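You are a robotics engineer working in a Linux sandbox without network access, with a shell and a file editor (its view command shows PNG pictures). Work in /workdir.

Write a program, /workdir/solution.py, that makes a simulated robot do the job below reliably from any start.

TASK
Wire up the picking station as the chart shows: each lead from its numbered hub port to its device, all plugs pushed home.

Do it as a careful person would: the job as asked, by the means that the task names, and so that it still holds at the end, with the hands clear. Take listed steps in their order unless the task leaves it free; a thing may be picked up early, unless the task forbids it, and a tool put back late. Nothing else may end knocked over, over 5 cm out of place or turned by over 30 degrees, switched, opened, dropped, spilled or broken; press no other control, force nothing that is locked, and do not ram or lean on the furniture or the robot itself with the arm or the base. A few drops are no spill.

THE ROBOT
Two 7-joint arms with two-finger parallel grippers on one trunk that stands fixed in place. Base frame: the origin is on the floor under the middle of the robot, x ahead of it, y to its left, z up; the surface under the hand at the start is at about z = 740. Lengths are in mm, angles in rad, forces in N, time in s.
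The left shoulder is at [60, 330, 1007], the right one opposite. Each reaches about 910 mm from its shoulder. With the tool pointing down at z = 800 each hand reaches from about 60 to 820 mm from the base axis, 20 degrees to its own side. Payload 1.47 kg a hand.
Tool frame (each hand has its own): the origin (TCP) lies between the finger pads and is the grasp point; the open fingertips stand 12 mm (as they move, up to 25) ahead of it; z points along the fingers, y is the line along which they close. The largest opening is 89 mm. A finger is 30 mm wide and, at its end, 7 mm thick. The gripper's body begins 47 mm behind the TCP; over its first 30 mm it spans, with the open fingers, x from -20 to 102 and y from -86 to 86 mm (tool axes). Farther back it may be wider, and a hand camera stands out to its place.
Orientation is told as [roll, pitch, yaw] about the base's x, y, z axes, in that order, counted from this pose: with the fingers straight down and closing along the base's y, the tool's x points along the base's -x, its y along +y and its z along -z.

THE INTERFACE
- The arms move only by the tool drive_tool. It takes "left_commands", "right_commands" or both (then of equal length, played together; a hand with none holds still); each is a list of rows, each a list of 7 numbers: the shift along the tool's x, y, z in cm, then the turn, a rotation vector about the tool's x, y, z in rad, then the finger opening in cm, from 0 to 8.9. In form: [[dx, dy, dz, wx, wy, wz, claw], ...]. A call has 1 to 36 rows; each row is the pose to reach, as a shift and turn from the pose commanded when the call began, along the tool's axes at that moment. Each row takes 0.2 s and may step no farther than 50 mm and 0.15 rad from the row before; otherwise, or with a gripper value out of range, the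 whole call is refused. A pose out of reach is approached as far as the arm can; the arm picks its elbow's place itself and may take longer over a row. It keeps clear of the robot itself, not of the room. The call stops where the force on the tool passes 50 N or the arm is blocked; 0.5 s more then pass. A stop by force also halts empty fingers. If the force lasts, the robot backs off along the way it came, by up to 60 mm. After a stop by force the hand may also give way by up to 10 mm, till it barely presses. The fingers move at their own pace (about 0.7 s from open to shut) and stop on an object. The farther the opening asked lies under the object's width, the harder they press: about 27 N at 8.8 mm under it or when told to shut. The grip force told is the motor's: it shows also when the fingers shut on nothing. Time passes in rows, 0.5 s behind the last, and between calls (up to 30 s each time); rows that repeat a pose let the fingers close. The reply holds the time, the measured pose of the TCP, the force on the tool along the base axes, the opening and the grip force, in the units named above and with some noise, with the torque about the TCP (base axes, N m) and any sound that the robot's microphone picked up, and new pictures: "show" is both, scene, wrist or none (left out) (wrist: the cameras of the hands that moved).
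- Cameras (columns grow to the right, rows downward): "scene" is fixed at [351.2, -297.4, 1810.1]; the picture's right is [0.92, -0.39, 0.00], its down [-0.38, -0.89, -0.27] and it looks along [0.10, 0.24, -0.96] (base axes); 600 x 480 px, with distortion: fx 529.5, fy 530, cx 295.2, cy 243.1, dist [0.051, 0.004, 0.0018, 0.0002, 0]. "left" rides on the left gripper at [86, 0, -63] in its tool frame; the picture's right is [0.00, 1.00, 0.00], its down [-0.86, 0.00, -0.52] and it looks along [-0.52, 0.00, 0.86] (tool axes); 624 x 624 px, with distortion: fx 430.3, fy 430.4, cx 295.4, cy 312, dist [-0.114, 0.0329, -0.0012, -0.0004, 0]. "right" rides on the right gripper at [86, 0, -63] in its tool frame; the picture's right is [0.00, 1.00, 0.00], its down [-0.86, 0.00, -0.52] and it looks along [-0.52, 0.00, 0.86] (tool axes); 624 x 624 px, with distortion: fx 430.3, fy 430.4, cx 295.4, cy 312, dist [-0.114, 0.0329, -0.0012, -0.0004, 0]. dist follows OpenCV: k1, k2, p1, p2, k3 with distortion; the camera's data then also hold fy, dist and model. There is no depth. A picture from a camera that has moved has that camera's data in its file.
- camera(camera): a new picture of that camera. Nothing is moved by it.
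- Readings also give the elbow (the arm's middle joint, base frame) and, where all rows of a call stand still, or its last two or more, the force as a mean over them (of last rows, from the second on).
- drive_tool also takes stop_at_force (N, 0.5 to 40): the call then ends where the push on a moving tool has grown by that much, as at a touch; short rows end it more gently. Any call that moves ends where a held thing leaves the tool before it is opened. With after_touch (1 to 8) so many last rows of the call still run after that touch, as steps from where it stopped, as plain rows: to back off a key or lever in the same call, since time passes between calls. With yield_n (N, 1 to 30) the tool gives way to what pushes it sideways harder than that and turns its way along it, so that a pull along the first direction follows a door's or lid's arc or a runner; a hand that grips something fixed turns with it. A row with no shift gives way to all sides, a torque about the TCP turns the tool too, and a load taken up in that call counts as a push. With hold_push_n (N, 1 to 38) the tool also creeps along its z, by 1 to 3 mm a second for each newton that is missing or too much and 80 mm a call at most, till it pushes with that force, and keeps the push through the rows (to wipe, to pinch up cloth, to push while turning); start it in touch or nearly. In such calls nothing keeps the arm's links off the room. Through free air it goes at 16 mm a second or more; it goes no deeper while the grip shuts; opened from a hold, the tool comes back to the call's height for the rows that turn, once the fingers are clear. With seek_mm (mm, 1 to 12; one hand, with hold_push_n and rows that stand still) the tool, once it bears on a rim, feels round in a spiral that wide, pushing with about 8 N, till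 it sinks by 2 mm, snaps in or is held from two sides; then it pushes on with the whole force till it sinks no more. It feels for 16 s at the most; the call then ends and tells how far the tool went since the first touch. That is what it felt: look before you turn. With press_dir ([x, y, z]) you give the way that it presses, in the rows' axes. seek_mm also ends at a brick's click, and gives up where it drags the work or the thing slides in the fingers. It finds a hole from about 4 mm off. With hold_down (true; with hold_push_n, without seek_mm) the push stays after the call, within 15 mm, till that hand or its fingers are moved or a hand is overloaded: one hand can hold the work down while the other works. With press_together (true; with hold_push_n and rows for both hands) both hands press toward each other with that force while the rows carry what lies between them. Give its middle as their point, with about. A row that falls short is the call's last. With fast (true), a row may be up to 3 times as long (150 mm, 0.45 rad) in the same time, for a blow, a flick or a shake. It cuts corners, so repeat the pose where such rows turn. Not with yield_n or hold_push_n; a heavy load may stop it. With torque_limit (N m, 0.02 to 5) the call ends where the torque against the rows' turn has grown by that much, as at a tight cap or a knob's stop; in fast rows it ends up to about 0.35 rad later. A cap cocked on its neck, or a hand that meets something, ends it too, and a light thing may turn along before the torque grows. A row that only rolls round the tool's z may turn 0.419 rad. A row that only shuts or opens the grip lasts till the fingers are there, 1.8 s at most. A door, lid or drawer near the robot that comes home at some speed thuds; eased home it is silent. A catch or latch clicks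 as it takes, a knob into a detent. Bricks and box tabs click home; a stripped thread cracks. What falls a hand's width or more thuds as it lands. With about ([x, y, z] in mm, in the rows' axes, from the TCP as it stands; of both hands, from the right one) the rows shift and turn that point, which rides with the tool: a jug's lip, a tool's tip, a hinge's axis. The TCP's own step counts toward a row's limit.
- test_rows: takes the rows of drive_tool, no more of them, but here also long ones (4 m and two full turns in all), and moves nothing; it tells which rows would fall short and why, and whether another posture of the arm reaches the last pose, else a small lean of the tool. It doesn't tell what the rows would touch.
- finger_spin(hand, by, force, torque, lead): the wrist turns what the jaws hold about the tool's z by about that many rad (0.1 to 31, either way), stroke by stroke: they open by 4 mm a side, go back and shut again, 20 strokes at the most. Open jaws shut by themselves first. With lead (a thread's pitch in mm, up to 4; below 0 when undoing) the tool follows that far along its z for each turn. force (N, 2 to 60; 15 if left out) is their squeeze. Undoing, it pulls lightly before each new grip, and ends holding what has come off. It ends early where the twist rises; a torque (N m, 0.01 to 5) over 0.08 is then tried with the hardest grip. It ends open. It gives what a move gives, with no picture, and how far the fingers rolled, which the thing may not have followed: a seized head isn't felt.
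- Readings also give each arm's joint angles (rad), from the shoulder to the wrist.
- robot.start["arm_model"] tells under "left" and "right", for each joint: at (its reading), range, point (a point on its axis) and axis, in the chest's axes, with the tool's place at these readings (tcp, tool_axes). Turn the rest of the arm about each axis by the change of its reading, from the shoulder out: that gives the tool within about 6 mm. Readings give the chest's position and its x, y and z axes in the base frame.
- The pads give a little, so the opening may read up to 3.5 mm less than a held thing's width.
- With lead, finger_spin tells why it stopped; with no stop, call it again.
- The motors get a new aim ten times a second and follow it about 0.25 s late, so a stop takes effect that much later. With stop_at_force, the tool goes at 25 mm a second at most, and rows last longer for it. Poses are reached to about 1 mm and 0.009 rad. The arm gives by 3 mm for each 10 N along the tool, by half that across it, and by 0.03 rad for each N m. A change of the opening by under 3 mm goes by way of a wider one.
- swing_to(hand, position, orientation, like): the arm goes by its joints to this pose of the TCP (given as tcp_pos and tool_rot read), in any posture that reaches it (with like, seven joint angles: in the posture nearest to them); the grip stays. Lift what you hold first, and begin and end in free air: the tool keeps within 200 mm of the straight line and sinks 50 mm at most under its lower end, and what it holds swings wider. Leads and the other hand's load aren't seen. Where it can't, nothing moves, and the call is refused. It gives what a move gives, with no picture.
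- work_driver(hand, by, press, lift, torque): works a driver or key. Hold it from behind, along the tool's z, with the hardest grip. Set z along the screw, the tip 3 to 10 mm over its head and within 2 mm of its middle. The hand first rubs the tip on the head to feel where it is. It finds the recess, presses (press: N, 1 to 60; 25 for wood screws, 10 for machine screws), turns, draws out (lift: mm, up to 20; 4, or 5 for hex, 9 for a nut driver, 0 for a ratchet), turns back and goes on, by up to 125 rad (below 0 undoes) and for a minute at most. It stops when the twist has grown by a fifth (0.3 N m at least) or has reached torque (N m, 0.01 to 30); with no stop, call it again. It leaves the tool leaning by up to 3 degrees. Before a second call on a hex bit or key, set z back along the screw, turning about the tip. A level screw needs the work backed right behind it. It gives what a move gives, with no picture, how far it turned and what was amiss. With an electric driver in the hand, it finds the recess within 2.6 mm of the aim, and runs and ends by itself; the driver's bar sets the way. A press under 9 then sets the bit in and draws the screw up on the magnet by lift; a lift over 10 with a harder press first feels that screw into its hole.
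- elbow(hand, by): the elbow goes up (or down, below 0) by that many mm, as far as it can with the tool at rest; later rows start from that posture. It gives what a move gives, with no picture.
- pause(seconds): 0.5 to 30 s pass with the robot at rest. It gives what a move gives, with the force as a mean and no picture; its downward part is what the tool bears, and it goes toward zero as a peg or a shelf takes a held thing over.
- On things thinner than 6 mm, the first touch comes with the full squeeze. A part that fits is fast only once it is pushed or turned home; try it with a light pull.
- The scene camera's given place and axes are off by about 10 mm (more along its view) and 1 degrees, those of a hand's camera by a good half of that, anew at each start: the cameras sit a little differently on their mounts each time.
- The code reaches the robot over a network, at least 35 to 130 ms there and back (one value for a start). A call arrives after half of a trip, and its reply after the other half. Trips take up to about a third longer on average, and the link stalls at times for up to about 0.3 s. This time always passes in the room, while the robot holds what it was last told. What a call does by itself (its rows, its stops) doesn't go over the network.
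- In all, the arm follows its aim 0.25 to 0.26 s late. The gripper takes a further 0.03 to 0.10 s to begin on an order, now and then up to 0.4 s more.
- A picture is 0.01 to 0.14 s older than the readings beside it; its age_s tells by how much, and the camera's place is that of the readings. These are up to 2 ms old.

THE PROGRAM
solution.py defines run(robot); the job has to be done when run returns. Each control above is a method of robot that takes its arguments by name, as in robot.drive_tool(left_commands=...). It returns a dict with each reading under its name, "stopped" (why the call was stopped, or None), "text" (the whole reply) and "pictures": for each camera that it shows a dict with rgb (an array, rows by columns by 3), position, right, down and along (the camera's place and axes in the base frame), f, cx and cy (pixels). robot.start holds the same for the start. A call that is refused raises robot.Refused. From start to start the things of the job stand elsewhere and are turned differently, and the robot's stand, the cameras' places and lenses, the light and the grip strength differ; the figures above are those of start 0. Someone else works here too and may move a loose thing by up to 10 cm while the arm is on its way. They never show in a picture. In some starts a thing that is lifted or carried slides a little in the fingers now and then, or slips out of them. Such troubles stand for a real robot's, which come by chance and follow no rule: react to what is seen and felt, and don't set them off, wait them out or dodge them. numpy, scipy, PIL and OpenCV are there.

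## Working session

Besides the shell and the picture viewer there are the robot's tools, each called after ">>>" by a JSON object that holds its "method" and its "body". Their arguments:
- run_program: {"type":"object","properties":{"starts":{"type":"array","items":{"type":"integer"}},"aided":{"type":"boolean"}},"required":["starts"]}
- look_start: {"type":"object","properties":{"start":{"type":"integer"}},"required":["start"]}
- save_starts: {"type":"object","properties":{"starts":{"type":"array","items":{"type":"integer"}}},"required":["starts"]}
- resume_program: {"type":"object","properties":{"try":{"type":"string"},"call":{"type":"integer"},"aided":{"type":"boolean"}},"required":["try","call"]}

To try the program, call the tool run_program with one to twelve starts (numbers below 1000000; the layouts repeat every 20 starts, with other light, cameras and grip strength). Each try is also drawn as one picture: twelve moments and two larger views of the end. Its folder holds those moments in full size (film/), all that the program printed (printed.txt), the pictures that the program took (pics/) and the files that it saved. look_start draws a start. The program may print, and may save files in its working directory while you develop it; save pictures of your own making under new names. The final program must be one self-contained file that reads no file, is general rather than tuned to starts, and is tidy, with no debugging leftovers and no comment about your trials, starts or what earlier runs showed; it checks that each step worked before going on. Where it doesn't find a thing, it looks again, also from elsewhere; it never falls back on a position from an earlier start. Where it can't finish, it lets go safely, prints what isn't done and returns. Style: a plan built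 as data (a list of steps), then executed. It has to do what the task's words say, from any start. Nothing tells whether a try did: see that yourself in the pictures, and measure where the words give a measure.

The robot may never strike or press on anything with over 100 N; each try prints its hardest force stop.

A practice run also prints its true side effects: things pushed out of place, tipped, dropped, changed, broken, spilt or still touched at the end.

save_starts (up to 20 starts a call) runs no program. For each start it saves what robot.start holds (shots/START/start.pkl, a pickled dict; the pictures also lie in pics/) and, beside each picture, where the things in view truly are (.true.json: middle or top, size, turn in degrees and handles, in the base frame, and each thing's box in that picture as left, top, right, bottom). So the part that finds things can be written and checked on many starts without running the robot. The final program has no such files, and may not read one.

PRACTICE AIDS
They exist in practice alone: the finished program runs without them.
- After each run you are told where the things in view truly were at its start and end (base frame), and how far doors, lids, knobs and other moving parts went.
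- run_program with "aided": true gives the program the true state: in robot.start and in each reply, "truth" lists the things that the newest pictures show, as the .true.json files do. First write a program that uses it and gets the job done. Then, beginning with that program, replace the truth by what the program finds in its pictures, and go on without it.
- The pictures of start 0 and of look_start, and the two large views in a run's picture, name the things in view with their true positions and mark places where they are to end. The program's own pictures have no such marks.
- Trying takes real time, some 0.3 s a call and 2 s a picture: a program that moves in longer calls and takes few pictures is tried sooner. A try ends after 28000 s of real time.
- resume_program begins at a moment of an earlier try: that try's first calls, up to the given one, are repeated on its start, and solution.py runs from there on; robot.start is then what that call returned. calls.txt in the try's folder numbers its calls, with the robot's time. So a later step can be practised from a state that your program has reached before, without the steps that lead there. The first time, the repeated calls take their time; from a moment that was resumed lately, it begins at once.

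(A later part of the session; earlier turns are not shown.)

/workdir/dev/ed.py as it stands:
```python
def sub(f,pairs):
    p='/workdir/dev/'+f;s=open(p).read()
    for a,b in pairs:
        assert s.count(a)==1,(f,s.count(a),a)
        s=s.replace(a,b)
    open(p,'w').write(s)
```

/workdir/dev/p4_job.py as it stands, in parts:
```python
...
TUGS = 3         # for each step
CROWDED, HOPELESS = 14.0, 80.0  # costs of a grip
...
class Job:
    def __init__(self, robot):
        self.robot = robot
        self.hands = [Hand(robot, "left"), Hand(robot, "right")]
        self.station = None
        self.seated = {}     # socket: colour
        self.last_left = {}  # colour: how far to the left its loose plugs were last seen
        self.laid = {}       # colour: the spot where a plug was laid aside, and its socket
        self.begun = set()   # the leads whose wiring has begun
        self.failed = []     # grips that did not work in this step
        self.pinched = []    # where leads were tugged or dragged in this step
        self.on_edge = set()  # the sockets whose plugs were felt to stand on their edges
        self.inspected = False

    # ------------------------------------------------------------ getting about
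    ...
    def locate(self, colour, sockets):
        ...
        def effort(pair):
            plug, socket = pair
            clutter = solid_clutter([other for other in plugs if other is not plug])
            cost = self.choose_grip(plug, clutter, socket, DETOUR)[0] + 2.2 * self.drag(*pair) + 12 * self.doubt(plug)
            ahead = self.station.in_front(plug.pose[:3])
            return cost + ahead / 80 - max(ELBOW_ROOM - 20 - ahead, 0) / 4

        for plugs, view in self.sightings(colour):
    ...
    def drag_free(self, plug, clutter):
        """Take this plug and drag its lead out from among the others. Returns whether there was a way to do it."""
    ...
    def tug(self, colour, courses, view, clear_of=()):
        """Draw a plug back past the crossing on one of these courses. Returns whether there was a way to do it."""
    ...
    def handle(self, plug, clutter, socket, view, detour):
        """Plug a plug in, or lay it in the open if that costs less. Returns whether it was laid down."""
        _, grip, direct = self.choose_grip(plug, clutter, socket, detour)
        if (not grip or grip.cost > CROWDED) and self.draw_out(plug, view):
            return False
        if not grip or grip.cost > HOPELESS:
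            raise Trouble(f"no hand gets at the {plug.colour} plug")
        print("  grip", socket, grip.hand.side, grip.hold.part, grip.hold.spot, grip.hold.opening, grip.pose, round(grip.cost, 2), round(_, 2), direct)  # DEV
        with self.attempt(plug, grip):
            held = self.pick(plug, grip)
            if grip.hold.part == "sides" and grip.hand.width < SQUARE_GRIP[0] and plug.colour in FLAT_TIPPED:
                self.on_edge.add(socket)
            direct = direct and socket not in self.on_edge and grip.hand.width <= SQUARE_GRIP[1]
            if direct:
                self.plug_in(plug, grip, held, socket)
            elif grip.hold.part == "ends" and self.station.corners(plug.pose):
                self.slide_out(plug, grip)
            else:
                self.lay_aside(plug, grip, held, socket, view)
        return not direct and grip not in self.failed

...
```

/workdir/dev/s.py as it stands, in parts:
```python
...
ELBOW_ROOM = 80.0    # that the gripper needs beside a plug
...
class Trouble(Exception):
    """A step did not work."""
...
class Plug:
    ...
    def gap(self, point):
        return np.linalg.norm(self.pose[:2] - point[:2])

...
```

```bash
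cd /workdir/dev; diff old23/p4_job.py p4_job.py | head -330; diff old23/p1_model.py p1_model.py; diff old23/p3_hand.py p3_hand.py; diff old23/p2_see.py p2_see.py
```

```text
17c17
< CARRY_HEIGHT = 100.0
---
> CARRY_HEIGHT, DRAG_HEIGHT = 100.0, 70.0
20d19
< TIPPING_ROLL = 0.95  # that lays a plug flat which stands on its edge
33,34c32,33
<         self.pinched = []    # where cables were tugged in this step
<         self.tipped = 0      # how often a plug was tipped over in this step
---
>         self.pinched = []    # where leads were tugged or dragged in this step
>         self.on_edge = set()  # the sockets whose plugs were felt to stand on their edges
306a306,315
>     @contextmanager
>     def attempt(self, plug, grip):
>         """Lift the hands clear after the work with this grip. If there is trouble, note the grip and recover."""
>         try:
>             yield
>             self.withdraw()
>         except Trouble as trouble:
>             self.failed.append(grip)
>             self.recover(f"{plug.colour} lead: {trouble}")
> 
350,352c359,376
<     def lay_aside(self, plug, grip, held, socket, view, roll):
<         """Lay the held plug down in the open, rolled by so much, where it can be taken for its socket."""
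<         hand, seat = grip.hand, self.station.seat(socket)
---
>     @contextmanager
>     def or_put_back(self, grip):
>         """If there is trouble, lay the plug down where this grip took it."""
>         try:
>             yield
>         except Trouble:
>             if grip.hand.width > WIDTHS["sides"][0]:
>                 self.put_down(grip.hand, lifted(grip.pose, 2), grip.hold.opening)
>             raise
> 
>     def lay_aside(self, plug, grip, held, socket, view):
>         """Lay the held plug down in the open, where it can be taken for its socket."""
>         def handy(start):
>             if socket in self.on_edge:
>                 return any(giver.reaches(start) and taker.reaches(end) for giver, taker in (hands, hands[::-1]))
>             return any(other.carries(start, end) for other in hands)
> 
>         hand, hands, end = grip.hand, self.hands, compose(self.station.seat(socket), HALF_TURN)
355,357c379,380
<             target = off_the_table(compose(spot + [0, 0, 0, roll, 0, 0], invert(held)), opening, self.station)
<             handy = any(other.carries(compose(spot, HALF_TURN), compose(seat, HALF_TURN)) for other in self.hands)
<             if (handy and hand.carries(grip.pose, target)
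---
>             target = off_the_table(compose(spot, invert(held)), opening, self.station)
>             if (handy(compose(spot, HALF_TURN)) and hand.carries(grip.pose, target)
359c382
<                 print("  lay aside at", self.station.local(spot[:3]), spot[5], roll)  # DEV
---
>                 print("  lay aside at", self.station.local(spot[:3]), spot[5], self.on_edge)  # DEV
371c394,427
<     def tug(self, colour, courses, view):
---
>     def hand_beside(self, colour):
>         return max(self.hands, key=lambda hand: hand.sign * midway(colour))
> 
>     def far_out(self, hand, held):
>         """The hand's pose that lays the held plug so far out that its lead slides free of the others."""
>         spot = self.station.pose_at(*mirrored(DRAWN_FREE, hand.sign))
>         return off_the_table(compose(spot, invert(held)), PLUG_OPENING, self.station)
> 
>     def drag_out(self, colour, hand, held, height):
>         """Drag a loose lead far out by the held plug, which is then meant for the lead's device."""
>         target = self.far_out(hand, held)
>         self.last_left[colour] = self.station.local(target[:3])[1]
>         self.laid[colour] = compose(target, held), CHART[colour][1]
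>         self.carry(hand, target, self.station.table + height)
>         print("  dragged", hand.force, hand.width)  # DEV
>         self.put_down(hand, target, PLUG_OPENING)
>         self.withdraw(ABOVE_LEADS)
> 
>     def drag_free(self, plug, clutter):
>         """Take this plug and drag its lead out from among the others. Returns whether there was a way to do it."""
>         hand = self.hand_beside(plug.colour)
>         grips = (grip for grip in grips_for(plug, [hand], clutter, self.station)
>                  if grip.hold.part == "sides" and grip.cost < CROWDED
>                  and hand.carries(grip.pose, self.far_out(hand, grip.held(plug, grip.pose))))
>         grip = next(grips, None)
>         if not grip or len(self.pinched) >= TUGS - 1:
>             return False
>         self.pinched.append(plug.pose[:2])
>         print("  drag", grip.hold.spot, grip.pose, round(grip.cost, 1))  # DEV
>         with self.attempt(plug, grip):
>             self.drag_out(plug.colour, hand, self.pick(plug, grip), DRAG_HEIGHT)
>         return True
> 
>     def tug(self, colour, courses, view, clear_of=()):
374c430,431
<                 if all(np.linalg.norm(tug.first[:2] - spot) > 20 for spot in self.pinched)]
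---
>                 if all(np.linalg.norm(tug.first[:2] - spot) > 20 for spot in self.pinched)
>                 and all(self.station.beside_loop(other, tug.last[:3]) > 1 for other in clear_of)]
398c455
<     def unthread(self, plug, view):
---
>     def unthread(self, plug, clutter, view):
407c464,467
<         return self.tug(colour, [(course, crossings[0]) for course, crossings in passes if len(crossings) % 2], view)
---
>         threaded = [(course, crossings[0]) for course, crossings in passes if len(crossings) % 2]
>         if threaded and len(courses) == 2 and self.drag_free(plug, clutter):
>             return True
>         return self.tug(colour, threaded, view, clear_of=finished)
430c490
<         try:
---
>         with self.or_put_back(grip):
438,441d497
<         except Trouble:
<             if hand.width > WIDTHS["sides"][0]:
<                 self.put_down(hand, lifted(grip.pose, 2), grip.hold.opening)
<             raise
446a503,552
>     def take_over(self, giver, taker, pose):
>         """Shut the taker's fingers on the plug that the giver holds out, and bring the empty hand to rest."""
>         empty, taker.opening = taker, PLUG_OPENING
>         try:
>             taker.go(backed_off(pose, 60), within=12, stop_at_force=10)
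>             taker.go(pose, step=5, hold=1, stop_at_force=4)
>             taker.settle(pose)
>             taker.grip(0)
>             print("  taken", taker.pose - taker.wound(pose), taker.width, taker.force, giver.width)  # DEV
>             if not SQUARE_GRIP[0] < taker.width < SQUARE_GRIP[1]:
>                 raise Trouble("the other hand did not get the plug by its sides")
>             empty = giver
>         finally:
>             empty.grip(PLUG_OPENING)
>             empty.move(backed_off(empty.pose, 50), step=10)
>             self.rest(empty)
> 
>     def hand_over(self, plug, clutter, socket):
>         """Plug in a plug that its twisted cable keeps on its edge: one hand lifts it, the other takes it by its sides.
> 
>         Returns whether there was a way to do it.
>         """
>         def meeting(hand, held):
>             return compose(self.station.pose_at(-100, left, 120, roll=-hand.sign * np.pi / 4), invert(held))
> 
>         self.on_edge.discard(socket)
>         left = np.clip(midway(plug.colour), -110, 110)
>         grasp = backed_off(TAKING, FINGER_TIP - 4)
>         upright = Plug(plug.colour, unrolled(plug.pose), plug.misfit)
>         for grip in grips_for(upright, self.hands, clutter, self.station, GIVING):
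>             giver, taker = sorted(self.hands, key=lambda hand: hand is not grip.hand)
>             if (grip.cost < CROWDED and giver.carries(grip.pose, meeting(giver, grip.held(plug, grip.pose)))
>                     and taker.reaches(compose(self.station.seat(socket), grasp))):
>                 break
>         else:
>             return False
>         print("  hand over", socket, giver.side, grip.pose, round(grip.cost, 1))  # DEV
>         spot = self.station.pose_at(-200, left, BODY[2])
>         taken = Grip(taker, HOLDS[0], off_the_table(compose(spot, grasp), PLUG_OPENING, self.station), spot, 0)
>         with self.attempt(plug, grip):
>             offer = meeting(giver, self.pick(plug, grip))
>             if giver.width > SQUARE_GRIP[0]:
>                 raise Trouble("the plug no longer stands on its edge")
>             with self.or_put_back(grip):
>                 self.carry(giver, offer, offer[2])
>                 giver.settle(offer)
>                 self.take_over(giver, taker, meeting(taker, invert(grasp)))
>             self.plug_in(plug, taken, invert(grasp), socket)
>         return True
> 
455c561
<         try:
---
>         with self.attempt(plug, grip):
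457,460c563,565
<             on_edge = grip.hold.part == "sides" and grip.hand.width < SQUARE_GRIP[0]
<             roll = TIPPING_ROLL * (-1) ** self.tipped if on_edge and plug.colour in FLAT_TIPPED else 0
<             self.tipped += bool(roll)
<             direct = direct and not roll and grip.hand.width <= SQUARE_GRIP[1]
---
>             if grip.hold.part == "sides" and grip.hand.width < SQUARE_GRIP[0] and plug.colour in FLAT_TIPPED:
>                 self.on_edge.add(socket)
>             direct = direct and socket not in self.on_edge and grip.hand.width <= SQUARE_GRIP[1]
466,472c571,572
<                 self.lay_aside(plug, grip, held, socket, view, roll)
<             self.withdraw()
<         except Trouble as trouble:
<             self.failed.append(grip)
<             self.recover(f"{plug.colour} lead: {trouble}")
<             return False
<         return not direct
---
>                 self.lay_aside(plug, grip, held, socket, view)
>         return not direct and grip not in self.failed
486c586
<         self.failed, self.pinched, self.tipped = [], [], 0
---
>         self.failed, self.pinched, self.on_edge = [], [], set()
489c589
<             if all(socket in self.seated for socket in sockets) or self.tipped > 2:
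---
>             if all(socket in self.seated for socket in sockets):
495,499c595,600
<             plug, _, socket, view = found
<             if not self.unthread(plug, view):
<                 twins = twins_beside(plug, view, self.station)  # one that lies against the station is drawn away first
<                 cramped = any(self.station.in_front(twin.pose[:3]) < ELBOW_ROOM / 2 for twin in twins)
<                 detours[socket] += 1.5 * self.handle(*found, detours[socket] - cramped * DETOUR)
---
>             plug, clutter, socket, view = found
>             if self.unthread(plug, clutter, view) or socket in self.on_edge and self.hand_over(plug, clutter, socket):
>                 continue
>             twins = twins_beside(plug, view, self.station)  # one that lies against the station is drawn away first
>             cramped = any(self.station.in_front(twin.pose[:3]) < ELBOW_ROOM / 2 for twin in twins)
>             detours[socket] += 1.5 * self.handle(*found, detours[socket] - cramped * DETOUR)
528c629
<         seat, hand = self.station.seat(socket), max(self.hands, key=lambda hand: hand.sign * midway(colour))
---
>         seat, hand = self.station.seat(socket), self.hand_beside(colour)
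539,542c640
<         hand.go(at_height(clear, self.station.table + CARRY_HEIGHT), step=15, stop_at_force=6)
<         spot = self.station.pose_at(*mirrored(DRAWN_FREE, hand.sign))
<         self.put_down(hand, off_the_table(compose(spot, invert(held)), PLUG_OPENING, self.station), PLUG_OPENING)
<         self.withdraw(ABOVE_LEADS)
---
>         self.drag_out(colour, hand, held, CARRY_HEIGHT)
5c5,6
< pushed in until it snaps home. Lengths are in mm, angles in rad, forces in N.
---
> pushed in until it snaps home. One that stands on its edge is passed from hand to
> hand on the way. Lengths are in mm, angles in rad, forces in N.
10a12
> from contextlib import contextmanager
229a230,234
> WAYS = (  # hold, tilt, and the hand's yaw from the plug's
>     *itertools.product(HOLDS, TILTS, (np.pi, 0)), *itertools.product(END_HOLDS, END_TILTS, (np.pi / 2, -np.pi / 2)),
> )
> GIVING = tuple((Hold("sides", (18, 0), 23, (0.0, 3.5), 0.0), (roll, -0.2), np.pi) for roll in (0, 0.2, -0.2))
> TAKING = np.array([-13, 0, 0, 0, 0.3, np.pi])  # the other hand's fingertips, behind the giving one's
235c240
< @dataclass
---
> @dataclass(eq=False)
283,284c288,289
< def grips_for(plug, hands, clutter, station):
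<     """The ways to take the plug from above, the best first."""
---
> def grips_for(plug, hands, clutter, station, ways=WAYS):
>     """The grips that take the plug from above in one of these ways, the best first."""
287,288d291
<     ways = [*itertools.product(HOLDS, TILTS, (np.pi, 0)),
<             *itertools.product(END_HOLDS, END_TILTS, (np.pi / 2, -np.pi / 2))]
```

```bash
cd /workdir/dev; sed -n 195,390p p3_hand.py
```

```text
    taken = np.zeros(len(points), bool)
    x, y, _ = unplace(unrolled(plug.pose), points).T
    for colour, label in LABEL.items():
        shown = (labels > BARE).all(0) & ((labels == label).sum(0) >= 2)
        if colour == plug.colour:
            shown &= np.abs(y) > np.where(x > -BODY[0] - 3, BODY[1] + 2.5, 5.5)
        elif colour == "white":  # metal tips look white too
            shown &= (np.abs(y) > BODY[1]) | (x < BODY[0] - 3)
        taken |= shown
    solid, costs = solid_clutter(others)
    return np.r_[points[taken], solid], np.r_[np.where(grid[taken, 2:] < 5, [0.08, 0.02], [0.6, 0.06]), costs]


@dataclass(frozen=True)
class Hold:
    """A way to hold a plug."""
    part: str
    spot: tuple    # of the fingers' middle, along the plug and across it
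    opening: float
    depths: tuple  # the least and the most that the fingertips go past the plug's axis
    cost: float


HOLDS = (
    Hold("sides", (-6.5, 0), PLUG_OPENING, (-1.5, 4.0), 0.0),
    Hold("sides", (-6.5, 0), 22, (-1.5, 4.0), 0.3),
    Hold("sides", (-6.5, 0), PLUG_OPENING, (-1.5, 1.2), 0.0),
    Hold("sides", (-6.5, 0), 22, (-1.5, 1.2), 0.3),
    Hold("sides", (8, 0), PLUG_OPENING, (-1.5, 4.0), 0.5),
    Hold("sides", (17, 0), 23, (-1.5, 1.2), 1.5),
    Hold("boot", (-31, 0), 12, (2.0, 5.5), 1.0),
)
TILTS = lattice((0, 0.2, -0.2, 0.35, -0.35), (0, 0.17, 0.32, -0.17))  # roll and pitch of the hand
END_HOLDS = tuple(Hold("ends", (4, across), 50, (0.0, 5.7), 0.0) for across in (19.2, -19.2))  # with the fingers' edges
END_TILTS = lattice((0, 0.08, -0.08), (0, 0.17, 0.25, 0.32, -0.17, -0.25, -0.32))
WAYS = (  # hold, tilt, and the hand's yaw from the plug's
    *itertools.product(HOLDS, TILTS, (np.pi, 0)), *itertools.product(END_HOLDS, END_TILTS, (np.pi / 2, -np.pi / 2)),
)
GIVING = tuple((Hold("sides", (18, 0), 23, (0.0, 3.5), 0.0), (roll, -0.2), np.pi) for roll in (0, 0.2, -0.2))
TAKING = np.array([-13, 0, 0, 0, 0.3, np.pi])  # the other hand's fingertips, behind the giving one's
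WIDTHS = {"sides": (11.5, 22.0), "boot": (3.0, 9.5), "ends": (25.0, 43.0)}
SQUARE_GRIP = (15.8, 18.3)  # how far the fingers stand apart when they lie flat on a plug's sides
ON_EDGE = 1.1  # the roll from which a plug is taken as standing on its edge


@dataclass(eq=False)
class Grip:
    hand: Hand
    hold: Hold
    pose: np.ndarray
    spot: np.ndarray  # the plug's pose
    cost: float

    def held(self, plug, hand_pose):
        """Where the plug sits in the hand once the fingers have shut on it."""
        held = compose(invert(hand_pose), unrolled(plug.pose))
        if self.hold.part == "sides":
            return np.array([held[0], 0, held[2], 0, held[4], np.pi * round(held[5] / np.pi)])
        return held

    def plugs_in(self, plug, seat, station):
        """Whether the plug can go into this seat held like this."""
        if self.hold.part != "sides":
            return False
        grasp = invert(self.held(plug, self.pose))
        poses = [compose(pose, grasp) for pose in np.linspace(before_socket(seat, plug.colour), seat, 3)]
        shell = gripper_shell(PLUG_OPENING)
        return all(self.hand.carries(self.pose, pose) and station.clearance(place(pose, shell)) > 2 for pose in poses)

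    def likeness(self, other):
        """1 for the same grip, falling to 0 for one that differs clearly."""
        change = self.pose - other.pose
        distance = np.r_[change[:3] / 20, wrap(change[3:]) / 0.5]
        return np.exp(-distance @ distance) * (1 if self.hand is other.hand else 0.5)


def unrolled(pose):
    return pose * [1, 1, 1, 0, 1, 1]


def before_socket(seat, colour, gap=5.0):
    return compose(seat, np.array([-TIPS[colour][0] - gap, 0, 0, 0, 0, 0]))


def off_the_table(pose, opening, station):
    """The hand's pose, raised as far as the gripper needs to stay above the table."""
    return lifted(pose, max(station.table + 0.8 - place(pose, gripper_shell(opening))[:, 2].min(), 0))


def backed_off(pose, by):
    return np.r_[place(pose, [0, 0, by]), pose[3:]]


def grips_for(plug, hands, clutter, station, ways=WAYS):
    """The grips that take the plug from above in one of these ways, the best first."""
    points, costs = clutter
    grips = []
    for hold, tilt, facing in ways:
        shell = gripper_shell(hold.opening)
        axes = plug.pose if hold.part == "sides" and abs(plug.pose[3]) < ON_EDGE else unrolled(plug.pose)
        square = compose(axes, np.array([*hold.spot, 0, 0, 0, facing]))
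        pose = np.r_[square[:3], np.clip(square[3:5], -0.5, 0.5) + tilt, square[5]]
        askew = abs(pose[3] - square[3])
        rise = turn(pose[3:])[2]
        room = pose[2] - station.table - 0.8 - np.abs(rise[:2]) @ [FINGER_HALF, hold.opening / 2 + 7]
        depth = min(hold.depths[1], room / rise[2])
        bite = depth + (hold.part == "boot") * 12 * np.cos(facing) * np.sin(tilt[1])
        if bite < max(hold.depths[0], 10.5 * askew - 4.1):
            continue
        pose = backed_off(pose, FINGER_TIP - depth)
        if min(station.clearance(place(backed_off(pose, by), shell)) for by in (0, 20)) < 3:
            continue
        x, y, z = unplace(pose, points).T
        outside = np.abs(y) - hold.opening / 2
        met = ((np.abs(x) < FINGER_HALF + (-1.5 if hold.part == "ends" else 1.5)) & (z > -FINGER_TIP - 0.5)
               & (outside < np.interp(z, [-25, -10, 10, 20], [9, 15, 19, 36])))
        crowding = np.where(outside < 6, *costs.T)[met].sum()
        cost = crowding + hold.cost + 0.5 * (facing == 0) + 0.05 * (4 - depth)
        cost += (3 + 8 * abs(axes[3])) * askew + 2 * abs(tilt[1])
        cost += 3.5 * (hold.part == "ends" and not station.corners(plug.pose))
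        grips += [Grip(hand, hold, pose, plug.pose, cost + hand.strain(pose))
                  for hand in hands if hand.reaches(pose)]
    return sorted(grips, key=lambda grip: grip.cost)


def free_spots(plug, view, station, begun):
    """Poses near the plug at which it would lie in the open and clear of the begun leads, the best first."""
    headings = np.r_[plug.pose[5], station.heading + np.array([-1.5, 0, 1.5])]
    shifts = lattice(np.arange(-160, 161, 10), np.arange(-160, 161, 10), headings)
    poses = np.zeros((len(shifts), 6))
    poses[:, :2], poses[:, 2], poses[:, 5] = plug.pose[:2] + shifts[:, :2], station.table + BODY[2], shifts[:, 2]
    footprint = place_all(poses, lattice(np.arange(-26, 27, 4), np.arange(-28, 29, 4), [-3]))
    labels = view.label_at(view.project(footprint)[0])
    vacated = (np.abs(unplace(plug.pose, footprint)[..., :2] - [-12, 0]) < [42, 11]).all(-1)
    taken = np.where(labels == HIDDEN, 0.15, labels > HIDDEN) * ~vacated
    ahead = station.in_front(poses[:, :3])
    tethers = np.linalg.norm([poses[:, :3] - station.seat(socket)[:3] for socket in CHART[plug.colour]], axis=-1)
    cost = (30 * taken.mean(1) + np.maximum(85 - ahead, 0) / 10 + np.maximum(ahead - BENCH_DEPTH + 55, 0) / 6
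            + np.maximum(tethers.max(0) - CABLE_LENGTH + 30, 0) / 20
            + np.linalg.norm(shifts[:, :2], axis=1) / 100 + np.abs(wrap(poses[:, 5] - plug.pose[5])) / 2)
    ways = np.linspace(plug.pose[:3], poses[:, :3], 50, axis=1)
    cost += 3 * view.shows_other_lead(ways - [0, 0, BODY[2] - CABLE_RADIUS], plug.colour).any(1)
    if plug.colour not in begun:  # leads that are wired before it sweep the table near the sockets
        cost += np.maximum(station.in_front(plug.pose[:3]) - ahead, 0) / 25
    for colour in begun - {plug.colour}:
        cost += np.interp(station.beside_loop(colour, poses[:, :3]), [0, 1.05, 1.12, 1.3], [10, 6, 1.5, 0])
    for twin in twins_beside(plug, view, station):
        x, y, _ = (twin.pose[:3] - poses[:, :3]).T
        apart = np.sign(plug.to_the_left(twin.pose)) * (y * np.cos(poses[:, 5]) - x * np.sin(poses[:, 5]))
        before = station.in_front(twin.pose[:3])
        after = before + 0.6 * (ahead - station.in_front(plug.pose[:3]))
        cost += np.clip(38 - apart, 0, 60) / 12
        cost += np.abs(after - np.clip(after, ELBOW_ROOM, max(BENCH_DEPTH - 50, before))) / 8
        swung = station.in_front(place_all(poses, unplace(plug.pose, [twin.pose[:3]]))[:, 0])
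        cost += np.maximum(swung - BENCH_DEPTH + 30, 0) / 4
    return poses[cost.argsort()]


@dataclass
class Tug:
    hand: Hand
    first: np.ndarray  # the hand's pose where it pinches the cable
    last: np.ndarray
    cost: float


def tugs_for(cable, crossing, colour, view, hands, station):
    """The ways to pinch a cable behind a crossing, so many mm along it, and draw its plug through."""
    fingers = lattice(np.arange(-18, 19, 3), np.arange(-21, 22, 3), (0, 18, 36))
    shell = gripper_shell(CABLE_OPENING)
    tethered = station.in_front(cable[-1]) < BODY[0]  # then the last stretch hangs in the air
    tugs = []
    for at in range(crossing + 30, min(crossing + 150, len(cable) - (170 if tethered else 90)), 8):
        pinch = np.r_[cable[at], 0, 0, bearing(cable[at + 10] - cable[at - 10])]
        doubled = (np.abs(unplace(pinch, np.r_[cable[:at - 30], cable[at + 30:]])[:, :2]) < 18).all(1).any()
        for swerve, short, turning in lattice(np.arange(-1.2, 1.3, 0.3), (0, 30, 60), (0, 1)):
            line = np.r_[cable[crossing], 0, 0, bearing(cable[at] - cable[crossing]) + swerve]
            drawn, end = place(line, [[45 - short, 0, 0], [at + 45 - short, 0, 0]])
            way = np.linspace(pinch, np.r_[end, 0, 0, pinch[5] + turning * wrap(line[5] - pinch[5])], 8)
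            carried = place(way[-1], unplace(pinch, cable[at:at + 1] if tethered else cable[at:]))
            margin = BENCH_DEPTH - station.in_front(carried).max()
            if station.in_front(end) < 60 or margin < 55:
                continue
            crowding = view.shows_other_lead(place_all(way, fingers), colour).mean(1)
            taut = tethered * np.linalg.norm(end - cable[-1]) - (len(cable) - at - 50)
            cramped = np.maximum(ELBOW_ROOM + 10 - station.in_front([drawn, cable[at], carried[-1]]), 0)
            cost = (80 * crowding[0] + 30 * crowding.mean() + 5 * doubled + abs(swerve) + short / 20 + turning
                    + at / 60 + max(taut, 0) / 8 + cramped @ [0.05, 0.15, 0.05] + max(110 - margin, 0) / 12)
            for facing, hand in itertools.product((0, HALF_TURN), hands):
                first = at_height(way[0] + facing, station.table + FINGER_TIP + 0.6)
                last = at_height(way[-1] + facing, first[2] + 14)
                if hand.carries(first, last) and min(station.clearance(place(p, shell)) for p in (first, last)) > 5:
                    tugs.append(Tug(hand, first, last, cost + hand.strain(first) + hand.strain(last)))
    return tugs
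```

```bash
cd /workdir/dev; cat build.py p5_dev.py; ls /workdir; ls /workdir/runs 2>/dev/null | tail -40
```

```text
"""build.py final | dev [steps [run call]]"""
import sys,json,glob,os
src=''.join(open(f'/workdir/dev/{p}').read() for p in ('p1_model.py','p2_see.py','p3_hand.py','p4_job.py'))
if sys.argv[1]=='final':
    out='\n'.join(l for l in src.split('\n') if not l.endswith('# DEV'))
    while '\n\n\n\n' in out: out=out.replace('\n\n\n\n','\n\n\n')
else:
    steps=int(sys.argv[2]) if len(sys.argv)>2 else 0
    res=None
    if len(sys.argv)>3:
        d=glob.glob(f'/workdir/runs/{sys.argv[3]}*')[0]
        if 'OPEN' in os.environ:
            res=json.load(open(d+'/base.json')); CH=dict(red=("HUB 1", "GRIPPER DRIVE"),blue=("HUB 2", "BIN CAMERA"),green=("HUB 3", "ARM LINK"),white=("HUB 4", "FORCE SENSOR"),orange=("HUB 5", "WRIST CAMERA"),yellow=("HUB 6", "SIGNAL LAMP"))
            res.update(call=int(sys.argv[4]),step=None,seated={s:c for c in CH for s in CH[c] if s not in os.environ['OPEN'].split(',')},last_left={},begun=list(CH),laid={})
        else: res=[s for s in map(json.loads,open(d+'/states.txt')) if s['call']==int(sys.argv[4])][-1]
        print(d,res['step'])
    out=src+open('/workdir/dev/p5_dev.py').read()+f'STEPS = {steps}\nRESUME = {res!r}\n'
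    out+=open(os.environ['EXP']).read() if 'EXP' in os.environ else 'experiment = None\n'
    out+=f'PLAN = {os.environ.get("PLAN")}\n'
    open('/workdir/dev/s.py','w').write(out)
open('/workdir/solution.py','w').write(out)


# ---- development only
import time as _time, json as _json
np.set_printoptions(precision=2, suppress=True, linewidth=220)
CALLS = [0]; LAST = [-1]; follow_cable.cost = 0
class Recorder:
    def __init__(self, robot):
        self.r = robot; self.start = robot.start; self.Refused = robot.Refused; self.t = robot.start["time_s"]; self.f = open("trace.txt", "w")
    def __getattr__(self, name):
        def call(**kw):
            rep = getattr(self.r, name)(**kw); CALLS[0] += 1; self.t = rep.get("time_s", self.t)
            odd = [l for l in rep["text"].split("\n") if "reach" in l or "left the" in l or "slip" in l or "blocked" in l or "passes" in l or "over 50" in l]
            if odd: print("   !", CALLS[0], odd)
            if rep.get("heard"): print("   heard", CALLS[0], rep["heard"])
            side = "left" if "left_commands" in kw or kw.get("hand") == "left" or kw.get("camera") == "left" else "right"
            self.f.write(_json.dumps(dict(n=CALLS[0], name=name, side=side, rows=len(kw.get(side + "_commands", [])), opt={k: v for k, v in kw.items() if "commands" not in k},
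                t=self.t, stopped=rep.get("stopped"), **{k[len(side) + 1:]: v for k, v in rep.items() if k.startswith(side + "_")}), default=lambda a: np.asarray(a).tolist()) + "\n"); self.f.flush()
            return rep
        return call
def dev_step(job, name, arguments):
    if name not in ("wire", "make_room", "start_over") or job.open_sockets(arguments[0]): print(f"== {name} {arguments} call {CALLS[0]} t {job.robot.t}")
    LAST[0] = CALLS[0]
    if job.station is not None:
        with open("states.txt", "a") as f:
            f.write(_json.dumps(dict(call=CALLS[0], step=[name, list(arguments)], station=[*job.station.pose[:3], job.station.heading], seated=job.seated, last_left=job.last_left, begun=list(job.begun), laid={c: [s.tolist(), k] for c, (s, k) in job.laid.items()},
                hands=[dict(mount=h.mount.tolist(), yaw=h.pose[5], opening=h.opening) for h in job.hands])) + "\n")
def dev_plan(job, plan):
    if RESUME:
        job.station = Station(*RESUME["station"]); job.seated = RESUME["seated"]; job.last_left = RESUME["last_left"]; CALLS[0] = RESUME["call"]; job.begun = set(RESUME["begun"]); job.laid = {c: (np.array(s), k) for c, (s, k) in RESUME["laid"].items()}
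        for h, s in zip(job.hands, RESUME["hands"]):
            h.mount = np.array(s["mount"]); h.opening = s["opening"]
        if experiment:
            experiment(job); return []
        if PLAN: return [Step(p[0], tuple(p[1:])) for p in PLAN]
        plan = plan[_json.loads(_json.dumps([[p.name, p.arguments] for p in plan])).index(RESUME["step"]):]
    return plan[:STEPS] if STEPS else plan
dev
pics
runs
shots
solution.py
start0
v
036_start152
037_start152
038_start152
039_start165
039_start166
039_start168
039_start172
039_start185
039_start186
039_start192
039_start212
040_start300
040_start301
040_start302
040_start303
040_start304
040_start305
040_start306
040_start307
040_start308
040_start309
041_start310
041_start311
041_start312
041_start313
041_start314
041_start315
041_start316
041_start317
041_start318
041_start319
042_start312
043_start312
044_start312
045_start312
046_start312
047_start312
048_start312
049_start312
050_start192
```

```bash
cd /workdir/dev; mkdir -p old24; cp p*.py old24/; python3 - <<'E'
from ed import sub
sub('p4_job.py',[
("""        if threaded and len(courses) == 2 and self.drag_free(plug, clutter):
            return True
        return self.tug(colour, threaded, view, clear_of=finished)
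""","""        loose = bool(threaded) and len(courses) == 2
        return self.tug(colour, threaded, view, clear_of=finished) or loose and self.drag_free(plug, clutter)
"""),
("        if not grip or len(self.pinched) >= TUGS - 1:\n","        if not grip or len(self.pinched) >= TUGS:\n"),
("""        self.on_edge = set()  # the sockets whose plugs were felt to stand on their edges
""","""        self.on_edge = set()  # the sockets whose plugs were felt to stand on their edges
        self.shunned = []    # where plugs lay that no hand got at
"""),
("""            return cost + ahead / 80 - max(ELBOW_ROOM - 20 - ahead, 0) / 4
""","""            cost += HOPELESS * any(plug.gap(spot) < 10 for spot in self.shunned)
            return cost + ahead / 80 - max(ELBOW_ROOM - 20 - ahead, 0) / 4
"""),
("""            raise Trouble(f"no hand gets at the {plug.colour} plug")
""","""            self.shunned.append(plug.pose)
            raise Trouble(f"no hand gets at the {plug.colour} plug")
"""),
("""        self.seated = {}     # socket: colour
        self.last_left = {}  # colour: how far to the left its loose plugs were last seen
        self.laid = {}       # colour: the spot where a plug was laid aside, and its socket
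        self.begun = set()   # the leads whose wiring has begun
        self.failed = []     # grips that did not work in this step
        self.pinched = []    # where leads were tugged or dragged in this step
        self.on_edge = set()  # the sockets whose plugs were felt to stand on their edges
        self.shunned = []    # where plugs lay that no hand got at
""","""        self.seated = {}      # socket: colour
        self.last_left = {}   # colour: how far to the left its loose plugs were last seen
        self.laid = {}        # colour: the spot where a plug was laid aside, and its socket
        self.begun = set()    # the leads whose wiring has begun
        self.shunned = []     # where plugs lay that no hand got at
        self.failed = []      # grips that did not work in this step
        self.pinched = []     # where leads were tugged or dragged in this step
        self.on_edge = set()  # the sockets whose plugs were felt to stand on their edges
"""),
])
E
OPEN="HUB 3,ARM LINK" PLAN='[("wire","green",("HUB 3","ARM LINK")),("inspect",),("park",)]' python3 build.py dev 0 041_start312 265
```

```text
/workdir/runs/041_start312 None
```

>>> {"method": "resume_program", "body": {"try": "041_start312", "call": 265}}

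```text
start 312: the program ran to its end; ended at 1069 s after 112 calls; force stops 0; side effects: none; picture: runs/051_start312/film.png
truly, at the start (base frame, mm): blue lead middle [376.0, 194.0, 742.0]; blue plug middle [285.0, 114.0, 746.0], turned 144.0 degrees; blue plug middle [320.0, 87.0, 746.0], turned 142.0 degrees; red lead middle [389.0, 268.0, 745.0]; red plug middle [426.0, 151.0, 747.0], turned -152.0 degrees; red plug middle [476.0, 183.0, 747.0], turned -146.0 degrees; green lead middle [378.0, -100.0, 742.0]; green plug middle [322.0, -211.0, 746.0], turned 169.0 degrees; green plug middle [377.0, -224.0, 747.0], turned 167.0 degrees; orange lead middle [402.0, -118.0, 743.0]; orange plug middle [421.0, 2.0, 747.0], turned -20.0 degrees; orange plug middle [461.0, -15.0, 746.0], turned -23.0 degrees; white lead middle [281.0, -419.0, 742.0]; white plug middle [296.0, -296.0, 746.0], turned -17.0 degrees; white plug middle [338.0, -310.0, 746.0], turned -17.0 degrees; yellow lead middle [422.0, -426.0, 742.0]
truly, at the end (base frame, mm): blue lead middle [464.0, 125.0, 769.0]; blue plug middle [531.0, -31.0, 785.0], turned -90.0 degrees; blue plug middle [530.0, 285.0, 785.0], turned -90.0 degrees; red lead middle [430.0, 130.0, 759.0]; red plug middle [531.0, 15.0, 785.0], turned -90.0 degrees; red plug middle [530.0, 196.0, 785.0], turned -92.0 degrees; green lead middle [447.0, -12.0, 761.0]; green plug middle [532.0, 105.0, 785.0], turned -90.0 degrees; green plug middle [532.0, -77.0, 785.0], turned -90.0 degrees; orange lead middle [426.0, -208.0, 761.0]; orange plug middle [530.0, -168.0, 785.0], turned -92.0 degrees; orange plug middle [530.0, -305.0, 785.0], turned -90.0 degrees; white lead middle [436.0, -259.0, 767.0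]; white plug middle [533.0, -123.0, 785.0], turned -90.0 degrees; white plug middle [533.0, -395.0, 785.0], turned -90.0 degrees; yellow lead middle [437.0, -350.0, 763.0]
 ] 1.968396271734958
  pinched [ 1.96 -0.35  3.44 -0.01 -0.    0.  ] 2.9 [ 0.19 -0.11  0.13]
  tugged [ 0.57 -0.83 -1.06  0.    0.    0.  ] 2.9 [-0.5 -0.3  0.8]
  overview #286 gr[-112.2, -38.6, 6.5]r0.00p0.00h-75m0.14
  close #289 gr[-111.7, -37.8, 8.7]r0.04p0.07h-77m0.13
  followed 289 None 27.5
  grip ARM LINK right boot (-31, 0) 12 [ 426.08 -109.69  770.23    0.     -0.07    1.79] 4.6 8.6 False
  gripped [-0.18  0.69  0.07  0.   -0.   -0.  ] 6.6 [0.26 0.01 0.75]
  lay aside at [-131.67   12.17    6.5 ] 4.935609605401776 set()
  overview #303 gr[-124.9, 10.3, 6.5]r0.00p0.00h-66m0.16
  close #306 gr[-124.8, 10.7, 6.5]r0.00p0.00h-65m0.12
  followed 306 None 27.5
  grip ARM LINK left sides (-6.5, 0) 27.0 [416.71 -84.13 767.46   0.     0.     2.01] 1.57 3.06 True
  gripped [-0.51  0.23  0.64  0.   -0.   -0.01] 16.8 [-0.17 -0.1   0.29]
   heard 317 snap
  pushed [ 2.42  0.45 -0.3   0.   -0.01 -0.  ] [-4.3  1.1  3.5] snap True
  overview #321 
  overview #322 
  overview #324 gr[-122.4, 293.5, 6.5]r0.00p0.00h176m0.33 gr[-108.1, 288.7, 6.5]r0.00p0.00h161m0.43
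  close #327 gr[-119.7, 292.1, 8.4]r1.54p-0.01h-179m0.11
  followed 327 {} 14.9
  grip HUB 3 left sides (-6.5, 0) 22 [431.35 191.7  772.05   0.    -0.01  -3.12] 4.42 6.24 True
  gripped [-0.95  0.5  -0.25  0.01  0.    0.  ] 13.3 [-0.14  0.07  0.15]
  lay aside at [-239.7   192.18    6.5 ] 3.162839754125314 {'HUB 3'}
  overview #341 gr[-280.2, 213.2, 6.5]r0.00p0.00h-112m0.23 gr[-271.7, 224.8, 6.5]r0.00p0.00h40m0.41
  close #344 gr[-276.5, 214.4, 8.7]r1.56p0.02h-108m0.14
  followed 344 {} 17.5
  hand over HUB 3 left [260.67  92.16 769.29   0.    -0.22   1.26] 1.3
  gripped [ 0.53 -0.16  0.01  0.   -0.01  0.  ] 13.2 [-0.01 -0.17  0.24]
  taken [ 0.45 -0.44 -0.14  0.   -0.    0.  ] 17.2 [0.14 0.39 0.44] 12.8
   heard 366 snap
  pushed [ 1.71  0.53  0.38 -0.   -0.   -0.  ] [-2.6 -0.1  2.4] snap True
== inspect () call 368 t 1042.9
  swing right [ 376.8  -508.7  1082.1    -0.01    0.01   -3.14] [ 0.56 -0.62 -0.78  2.07 -0.41  1.54 -0.1 ]
  inspect {'GRIPPER DRIVE': np.float64(0.75), 'BIN CAMERA': np.float64(0.75), 'ARM LINK': np.float64(0.75)} 371
  inspect {'HUB 1': np.float64(-0.75), 'HUB 2': np.float64(-1.0), 'HUB 3': np.float64(-0.75)} 373
  inspect {'HUB 4': np.float64(-1.0), 'HUB 5': np.float64(-0.75), 'HUB 6': np.float64(-0.75)} 374
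  inspect {'FORCE SENSOR': np.float64(-1.0), 'WRIST CAMERA': np.float64(-0.5), 'SIGNAL LAMP': np.float64(-0.75)} 375
== park () call 375 t 1062.9
== end () call 377 t 1069.2
```

```bash
cd /workdir/dev; head -12 ../runs/051_start312/printed.txt; python3 build.py dev 0 039_start192 212
```

```text
== wire ('green', ('HUB 3', 'ARM LINK')) call 265 t 740.2
  overview #269 gr[-272.5, -104.8, 6.5]r0.00p0.00h-172m0.20 gr[-233.3, -87.5, 6.5]r0.00p0.00h-126m0.24
  close #272 gr[-230.9, -86.0, 12.0]r1.17p-0.07h-127m0.11 gr[-272.6, -105.0, 6.5]r0.00p0.00h-174m0.16
  followed 272 {'white': [150, 317], 'orange': [121], 'yellow': [217, 261]} 27.5
  tug 15.0 left [-186.    -79.72   25.6 ] [-96.12 315.91  39.6 ] 1.968396271734958
  pinched [ 1.96 -0.35  3.44 -0.01 -0.    0.  ] 2.9 [ 0.19 -0.11  0.13]
  tugged [ 0.57 -0.83 -1.06  0.    0.    0.  ] 2.9 [-0.5 -0.3  0.8]
  overview #286 gr[-112.2, -38.6, 6.5]r0.00p0.00h-75m0.14
  close #289 gr[-111.7, -37.8, 8.7]r0.04p0.07h-77m0.13
  followed 289 None 27.5
  grip ARM LINK right boot (-31, 0) 12 [ 426.08 -109.69  770.23    0.     -0.07    1.79] 4.6 8.6 False
  gripped [-0.18  0.69  0.07  0.   -0.   -0.  ] 6.6 [0.26 0.01 0.75]
/workdir/runs/039_start192 ['wire', ['green', ['HUB 3', 'ARM LINK']]]
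```

>>> {"method": "resume_program", "body": {"try": "039_start192", "call": 212}}

```text
start 192: the program ran to its end; ended at 789 s after 59 calls; force stops 0; side effects: none; picture: runs/052_start192/film.png
truly, at the start (base frame, mm): blue lead middle [376.0, 194.0, 742.0]; blue plug middle [285.0, 114.0, 746.0], turned 144.0 degrees; blue plug middle [320.0, 87.0, 746.0], turned 142.0 degrees; red lead middle [389.0, 268.0, 745.0]; red plug middle [426.0, 151.0, 747.0], turned -152.0 degrees; red plug middle [476.0, 183.0, 747.0], turned -146.0 degrees; green lead middle [378.0, -100.0, 742.0]; green plug middle [322.0, -211.0, 746.0], turned 169.0 degrees; green plug middle [377.0, -224.0, 747.0], turned 167.0 degrees; orange lead middle [402.0, -118.0, 743.0]; orange plug middle [421.0, 2.0, 747.0], turned -20.0 degrees; orange plug middle [461.0, -15.0, 746.0], turned -23.0 degrees; white lead middle [281.0, -419.0, 742.0]; white plug middle [296.0, -296.0, 746.0], turned -17.0 degrees; white plug middle [338.0, -310.0, 746.0], turned -17.0 degrees; yellow lead middle [422.0, -426.0, 742.0]
truly, at the end (base frame, mm): blue lead middle [458.0, 124.0, 773.0]; blue plug middle [530.0, -31.0, 785.0], turned -91.0 degrees; blue plug middle [530.0, 285.0, 785.0], turned -89.0 degrees; red lead middle [423.0, 111.0, 758.0]; red plug middle [531.0, 15.0, 785.0], turned -90.0 degrees; red plug middle [530.0, 195.0, 785.0], turned -90.0 degrees; green lead middle [451.0, 49.0, 766.0]; green plug middle [532.0, -77.0, 785.0], turned 90.0 degrees; green plug middle [532.0, 105.0, 785.0], turned -90.0 degrees; orange lead middle [419.0, -223.0, 762.0]; orange plug middle [530.0, -169.0, 785.0], turned -90.0 degrees; orange plug middle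 [530.0, -305.0, 785.0], turned -90.0 degrees; white lead middle [436.0, -259.0, 768.0]; white plug middle [533.0, -123.0, 785.0], turned -90.0 degrees; white plug middle [533.0, -395.0, 785.0], turned -90.0 degrees; yellow lead middle [437.0, -350.0, 763.0]
== wire ('green', ('HUB 3', 'ARM LINK')) call 212 t 592.6
  swing left [ 378.6   508.9  1079.6     0.      0.      3.14] [ 0.68 -0.69 -0.84  2.07 -0.49  1.57 -0.03]
  overview #216 gr[-240.2, -88.7, 6.5]r0.00p0.00h-132m0.16 gr[-240.5, -118.5, 6.5]r0.00p0.00h-141m0.20
  close #219 gr[-240.9, -88.2, 6.5]r0.00p0.00h-131m0.12 gr[-240.8, -118.3, 6.5]r0.00p0.00h-142m0.14
  followed 219 {'white': [181, 317], 'orange': [243]} 21.2
  tug 12.8 left [-135.17  -54.37   25.6 ] [-133.72  293.29   39.6 ] -2.8383023807958554
  pinched [-0.37 -0.29  1.54 -0.    0.    0.  ] 2.0 [0.04 0.04 0.18]
  tugged [ 0.2  -0.35 -0.36  0.    0.   -0.  ] 1.6 [ 0.1 -0.2 -0.6]
  swing left [ 378.5   509.   1079.1     0.01    0.      3.14] [-2.29  0.82  2.25  2.05 -0.6   1.66  0.08]
  overview #233 gr[-114.0, -0.0, 6.5]r0.00p0.00h-46m0.12
  close #236 gr[-114.3, 0.2, 6.5]r0.00p0.00h-47m0.12
  followed 236 None 21.2
  grip ARM LINK right sides (-6.5, 0) 27.0 [426.09 -96.39 767.56   0.     0.     2.33] 1.19 3.08 True
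  gripped [ 0.11  0.49 -0.56  0.    0.    0.01] 17.4 [-0.15 -0.22  0.41]
   heard 245 snap
  pushed [ 2.27  1.41  0.2   0.   -0.01  0.  ] [-0.7  0.4 -0.8] snap True
  overview #248 
  overview #249 
  overview #251 gr[-237.3, 342.7, 6.5]r0.00p0.00h131m0.20
  close #254 gr[-238.6, 344.5, 6.5]r0.00p0.00h130m0.11
  followed 254 {} 23.5
  grip HUB 3 left sides (-6.5, 0) 27.0 [309.67 238.27 767.56   0.     0.     2.27] 1.13 2.96 True
  gripped [ 0.53  0.13  0.54  0.   -0.    0.  ] 17.2 [-0.11 -0.24  0.14]
   heard 261 snap
  pushed [-0.84  0.44  0.2   0.01  0.   -0.  ] [-2.4  2.   0. ] snap True
== inspect () call 263 t 766.1
  inspect {'BIN CAMERA': np.float64(-0.25), 'GRIPPER DRIVE': np.float64(0.0), 'ARM LINK': np.float64(0.0)} 265
  inspect {'HUB 1': np.float64(-1.0), 'HUB 2': np.float64(-1.0), 'HUB 3': np.float64(-1.5)} 267
  inspect {'HUB 6': np.float64(-1.0), 'HUB 5': np.float64(-1.25), 'HUB 4': np.float64(-1.0)} 268
  inspect {'SIGNAL LAMP': np.float64(-0.75), 'FORCE SENSOR': np.float64(-0.75), 'WRIST CAMERA': np.float64(-0.75)} 269
== inspect () call 269 t 782.6
== inspect () call 269 t 782.6
== inspect () call 269 t 782.6
== park () call 269 t 782.6
== end () call 271 t 788.5
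```

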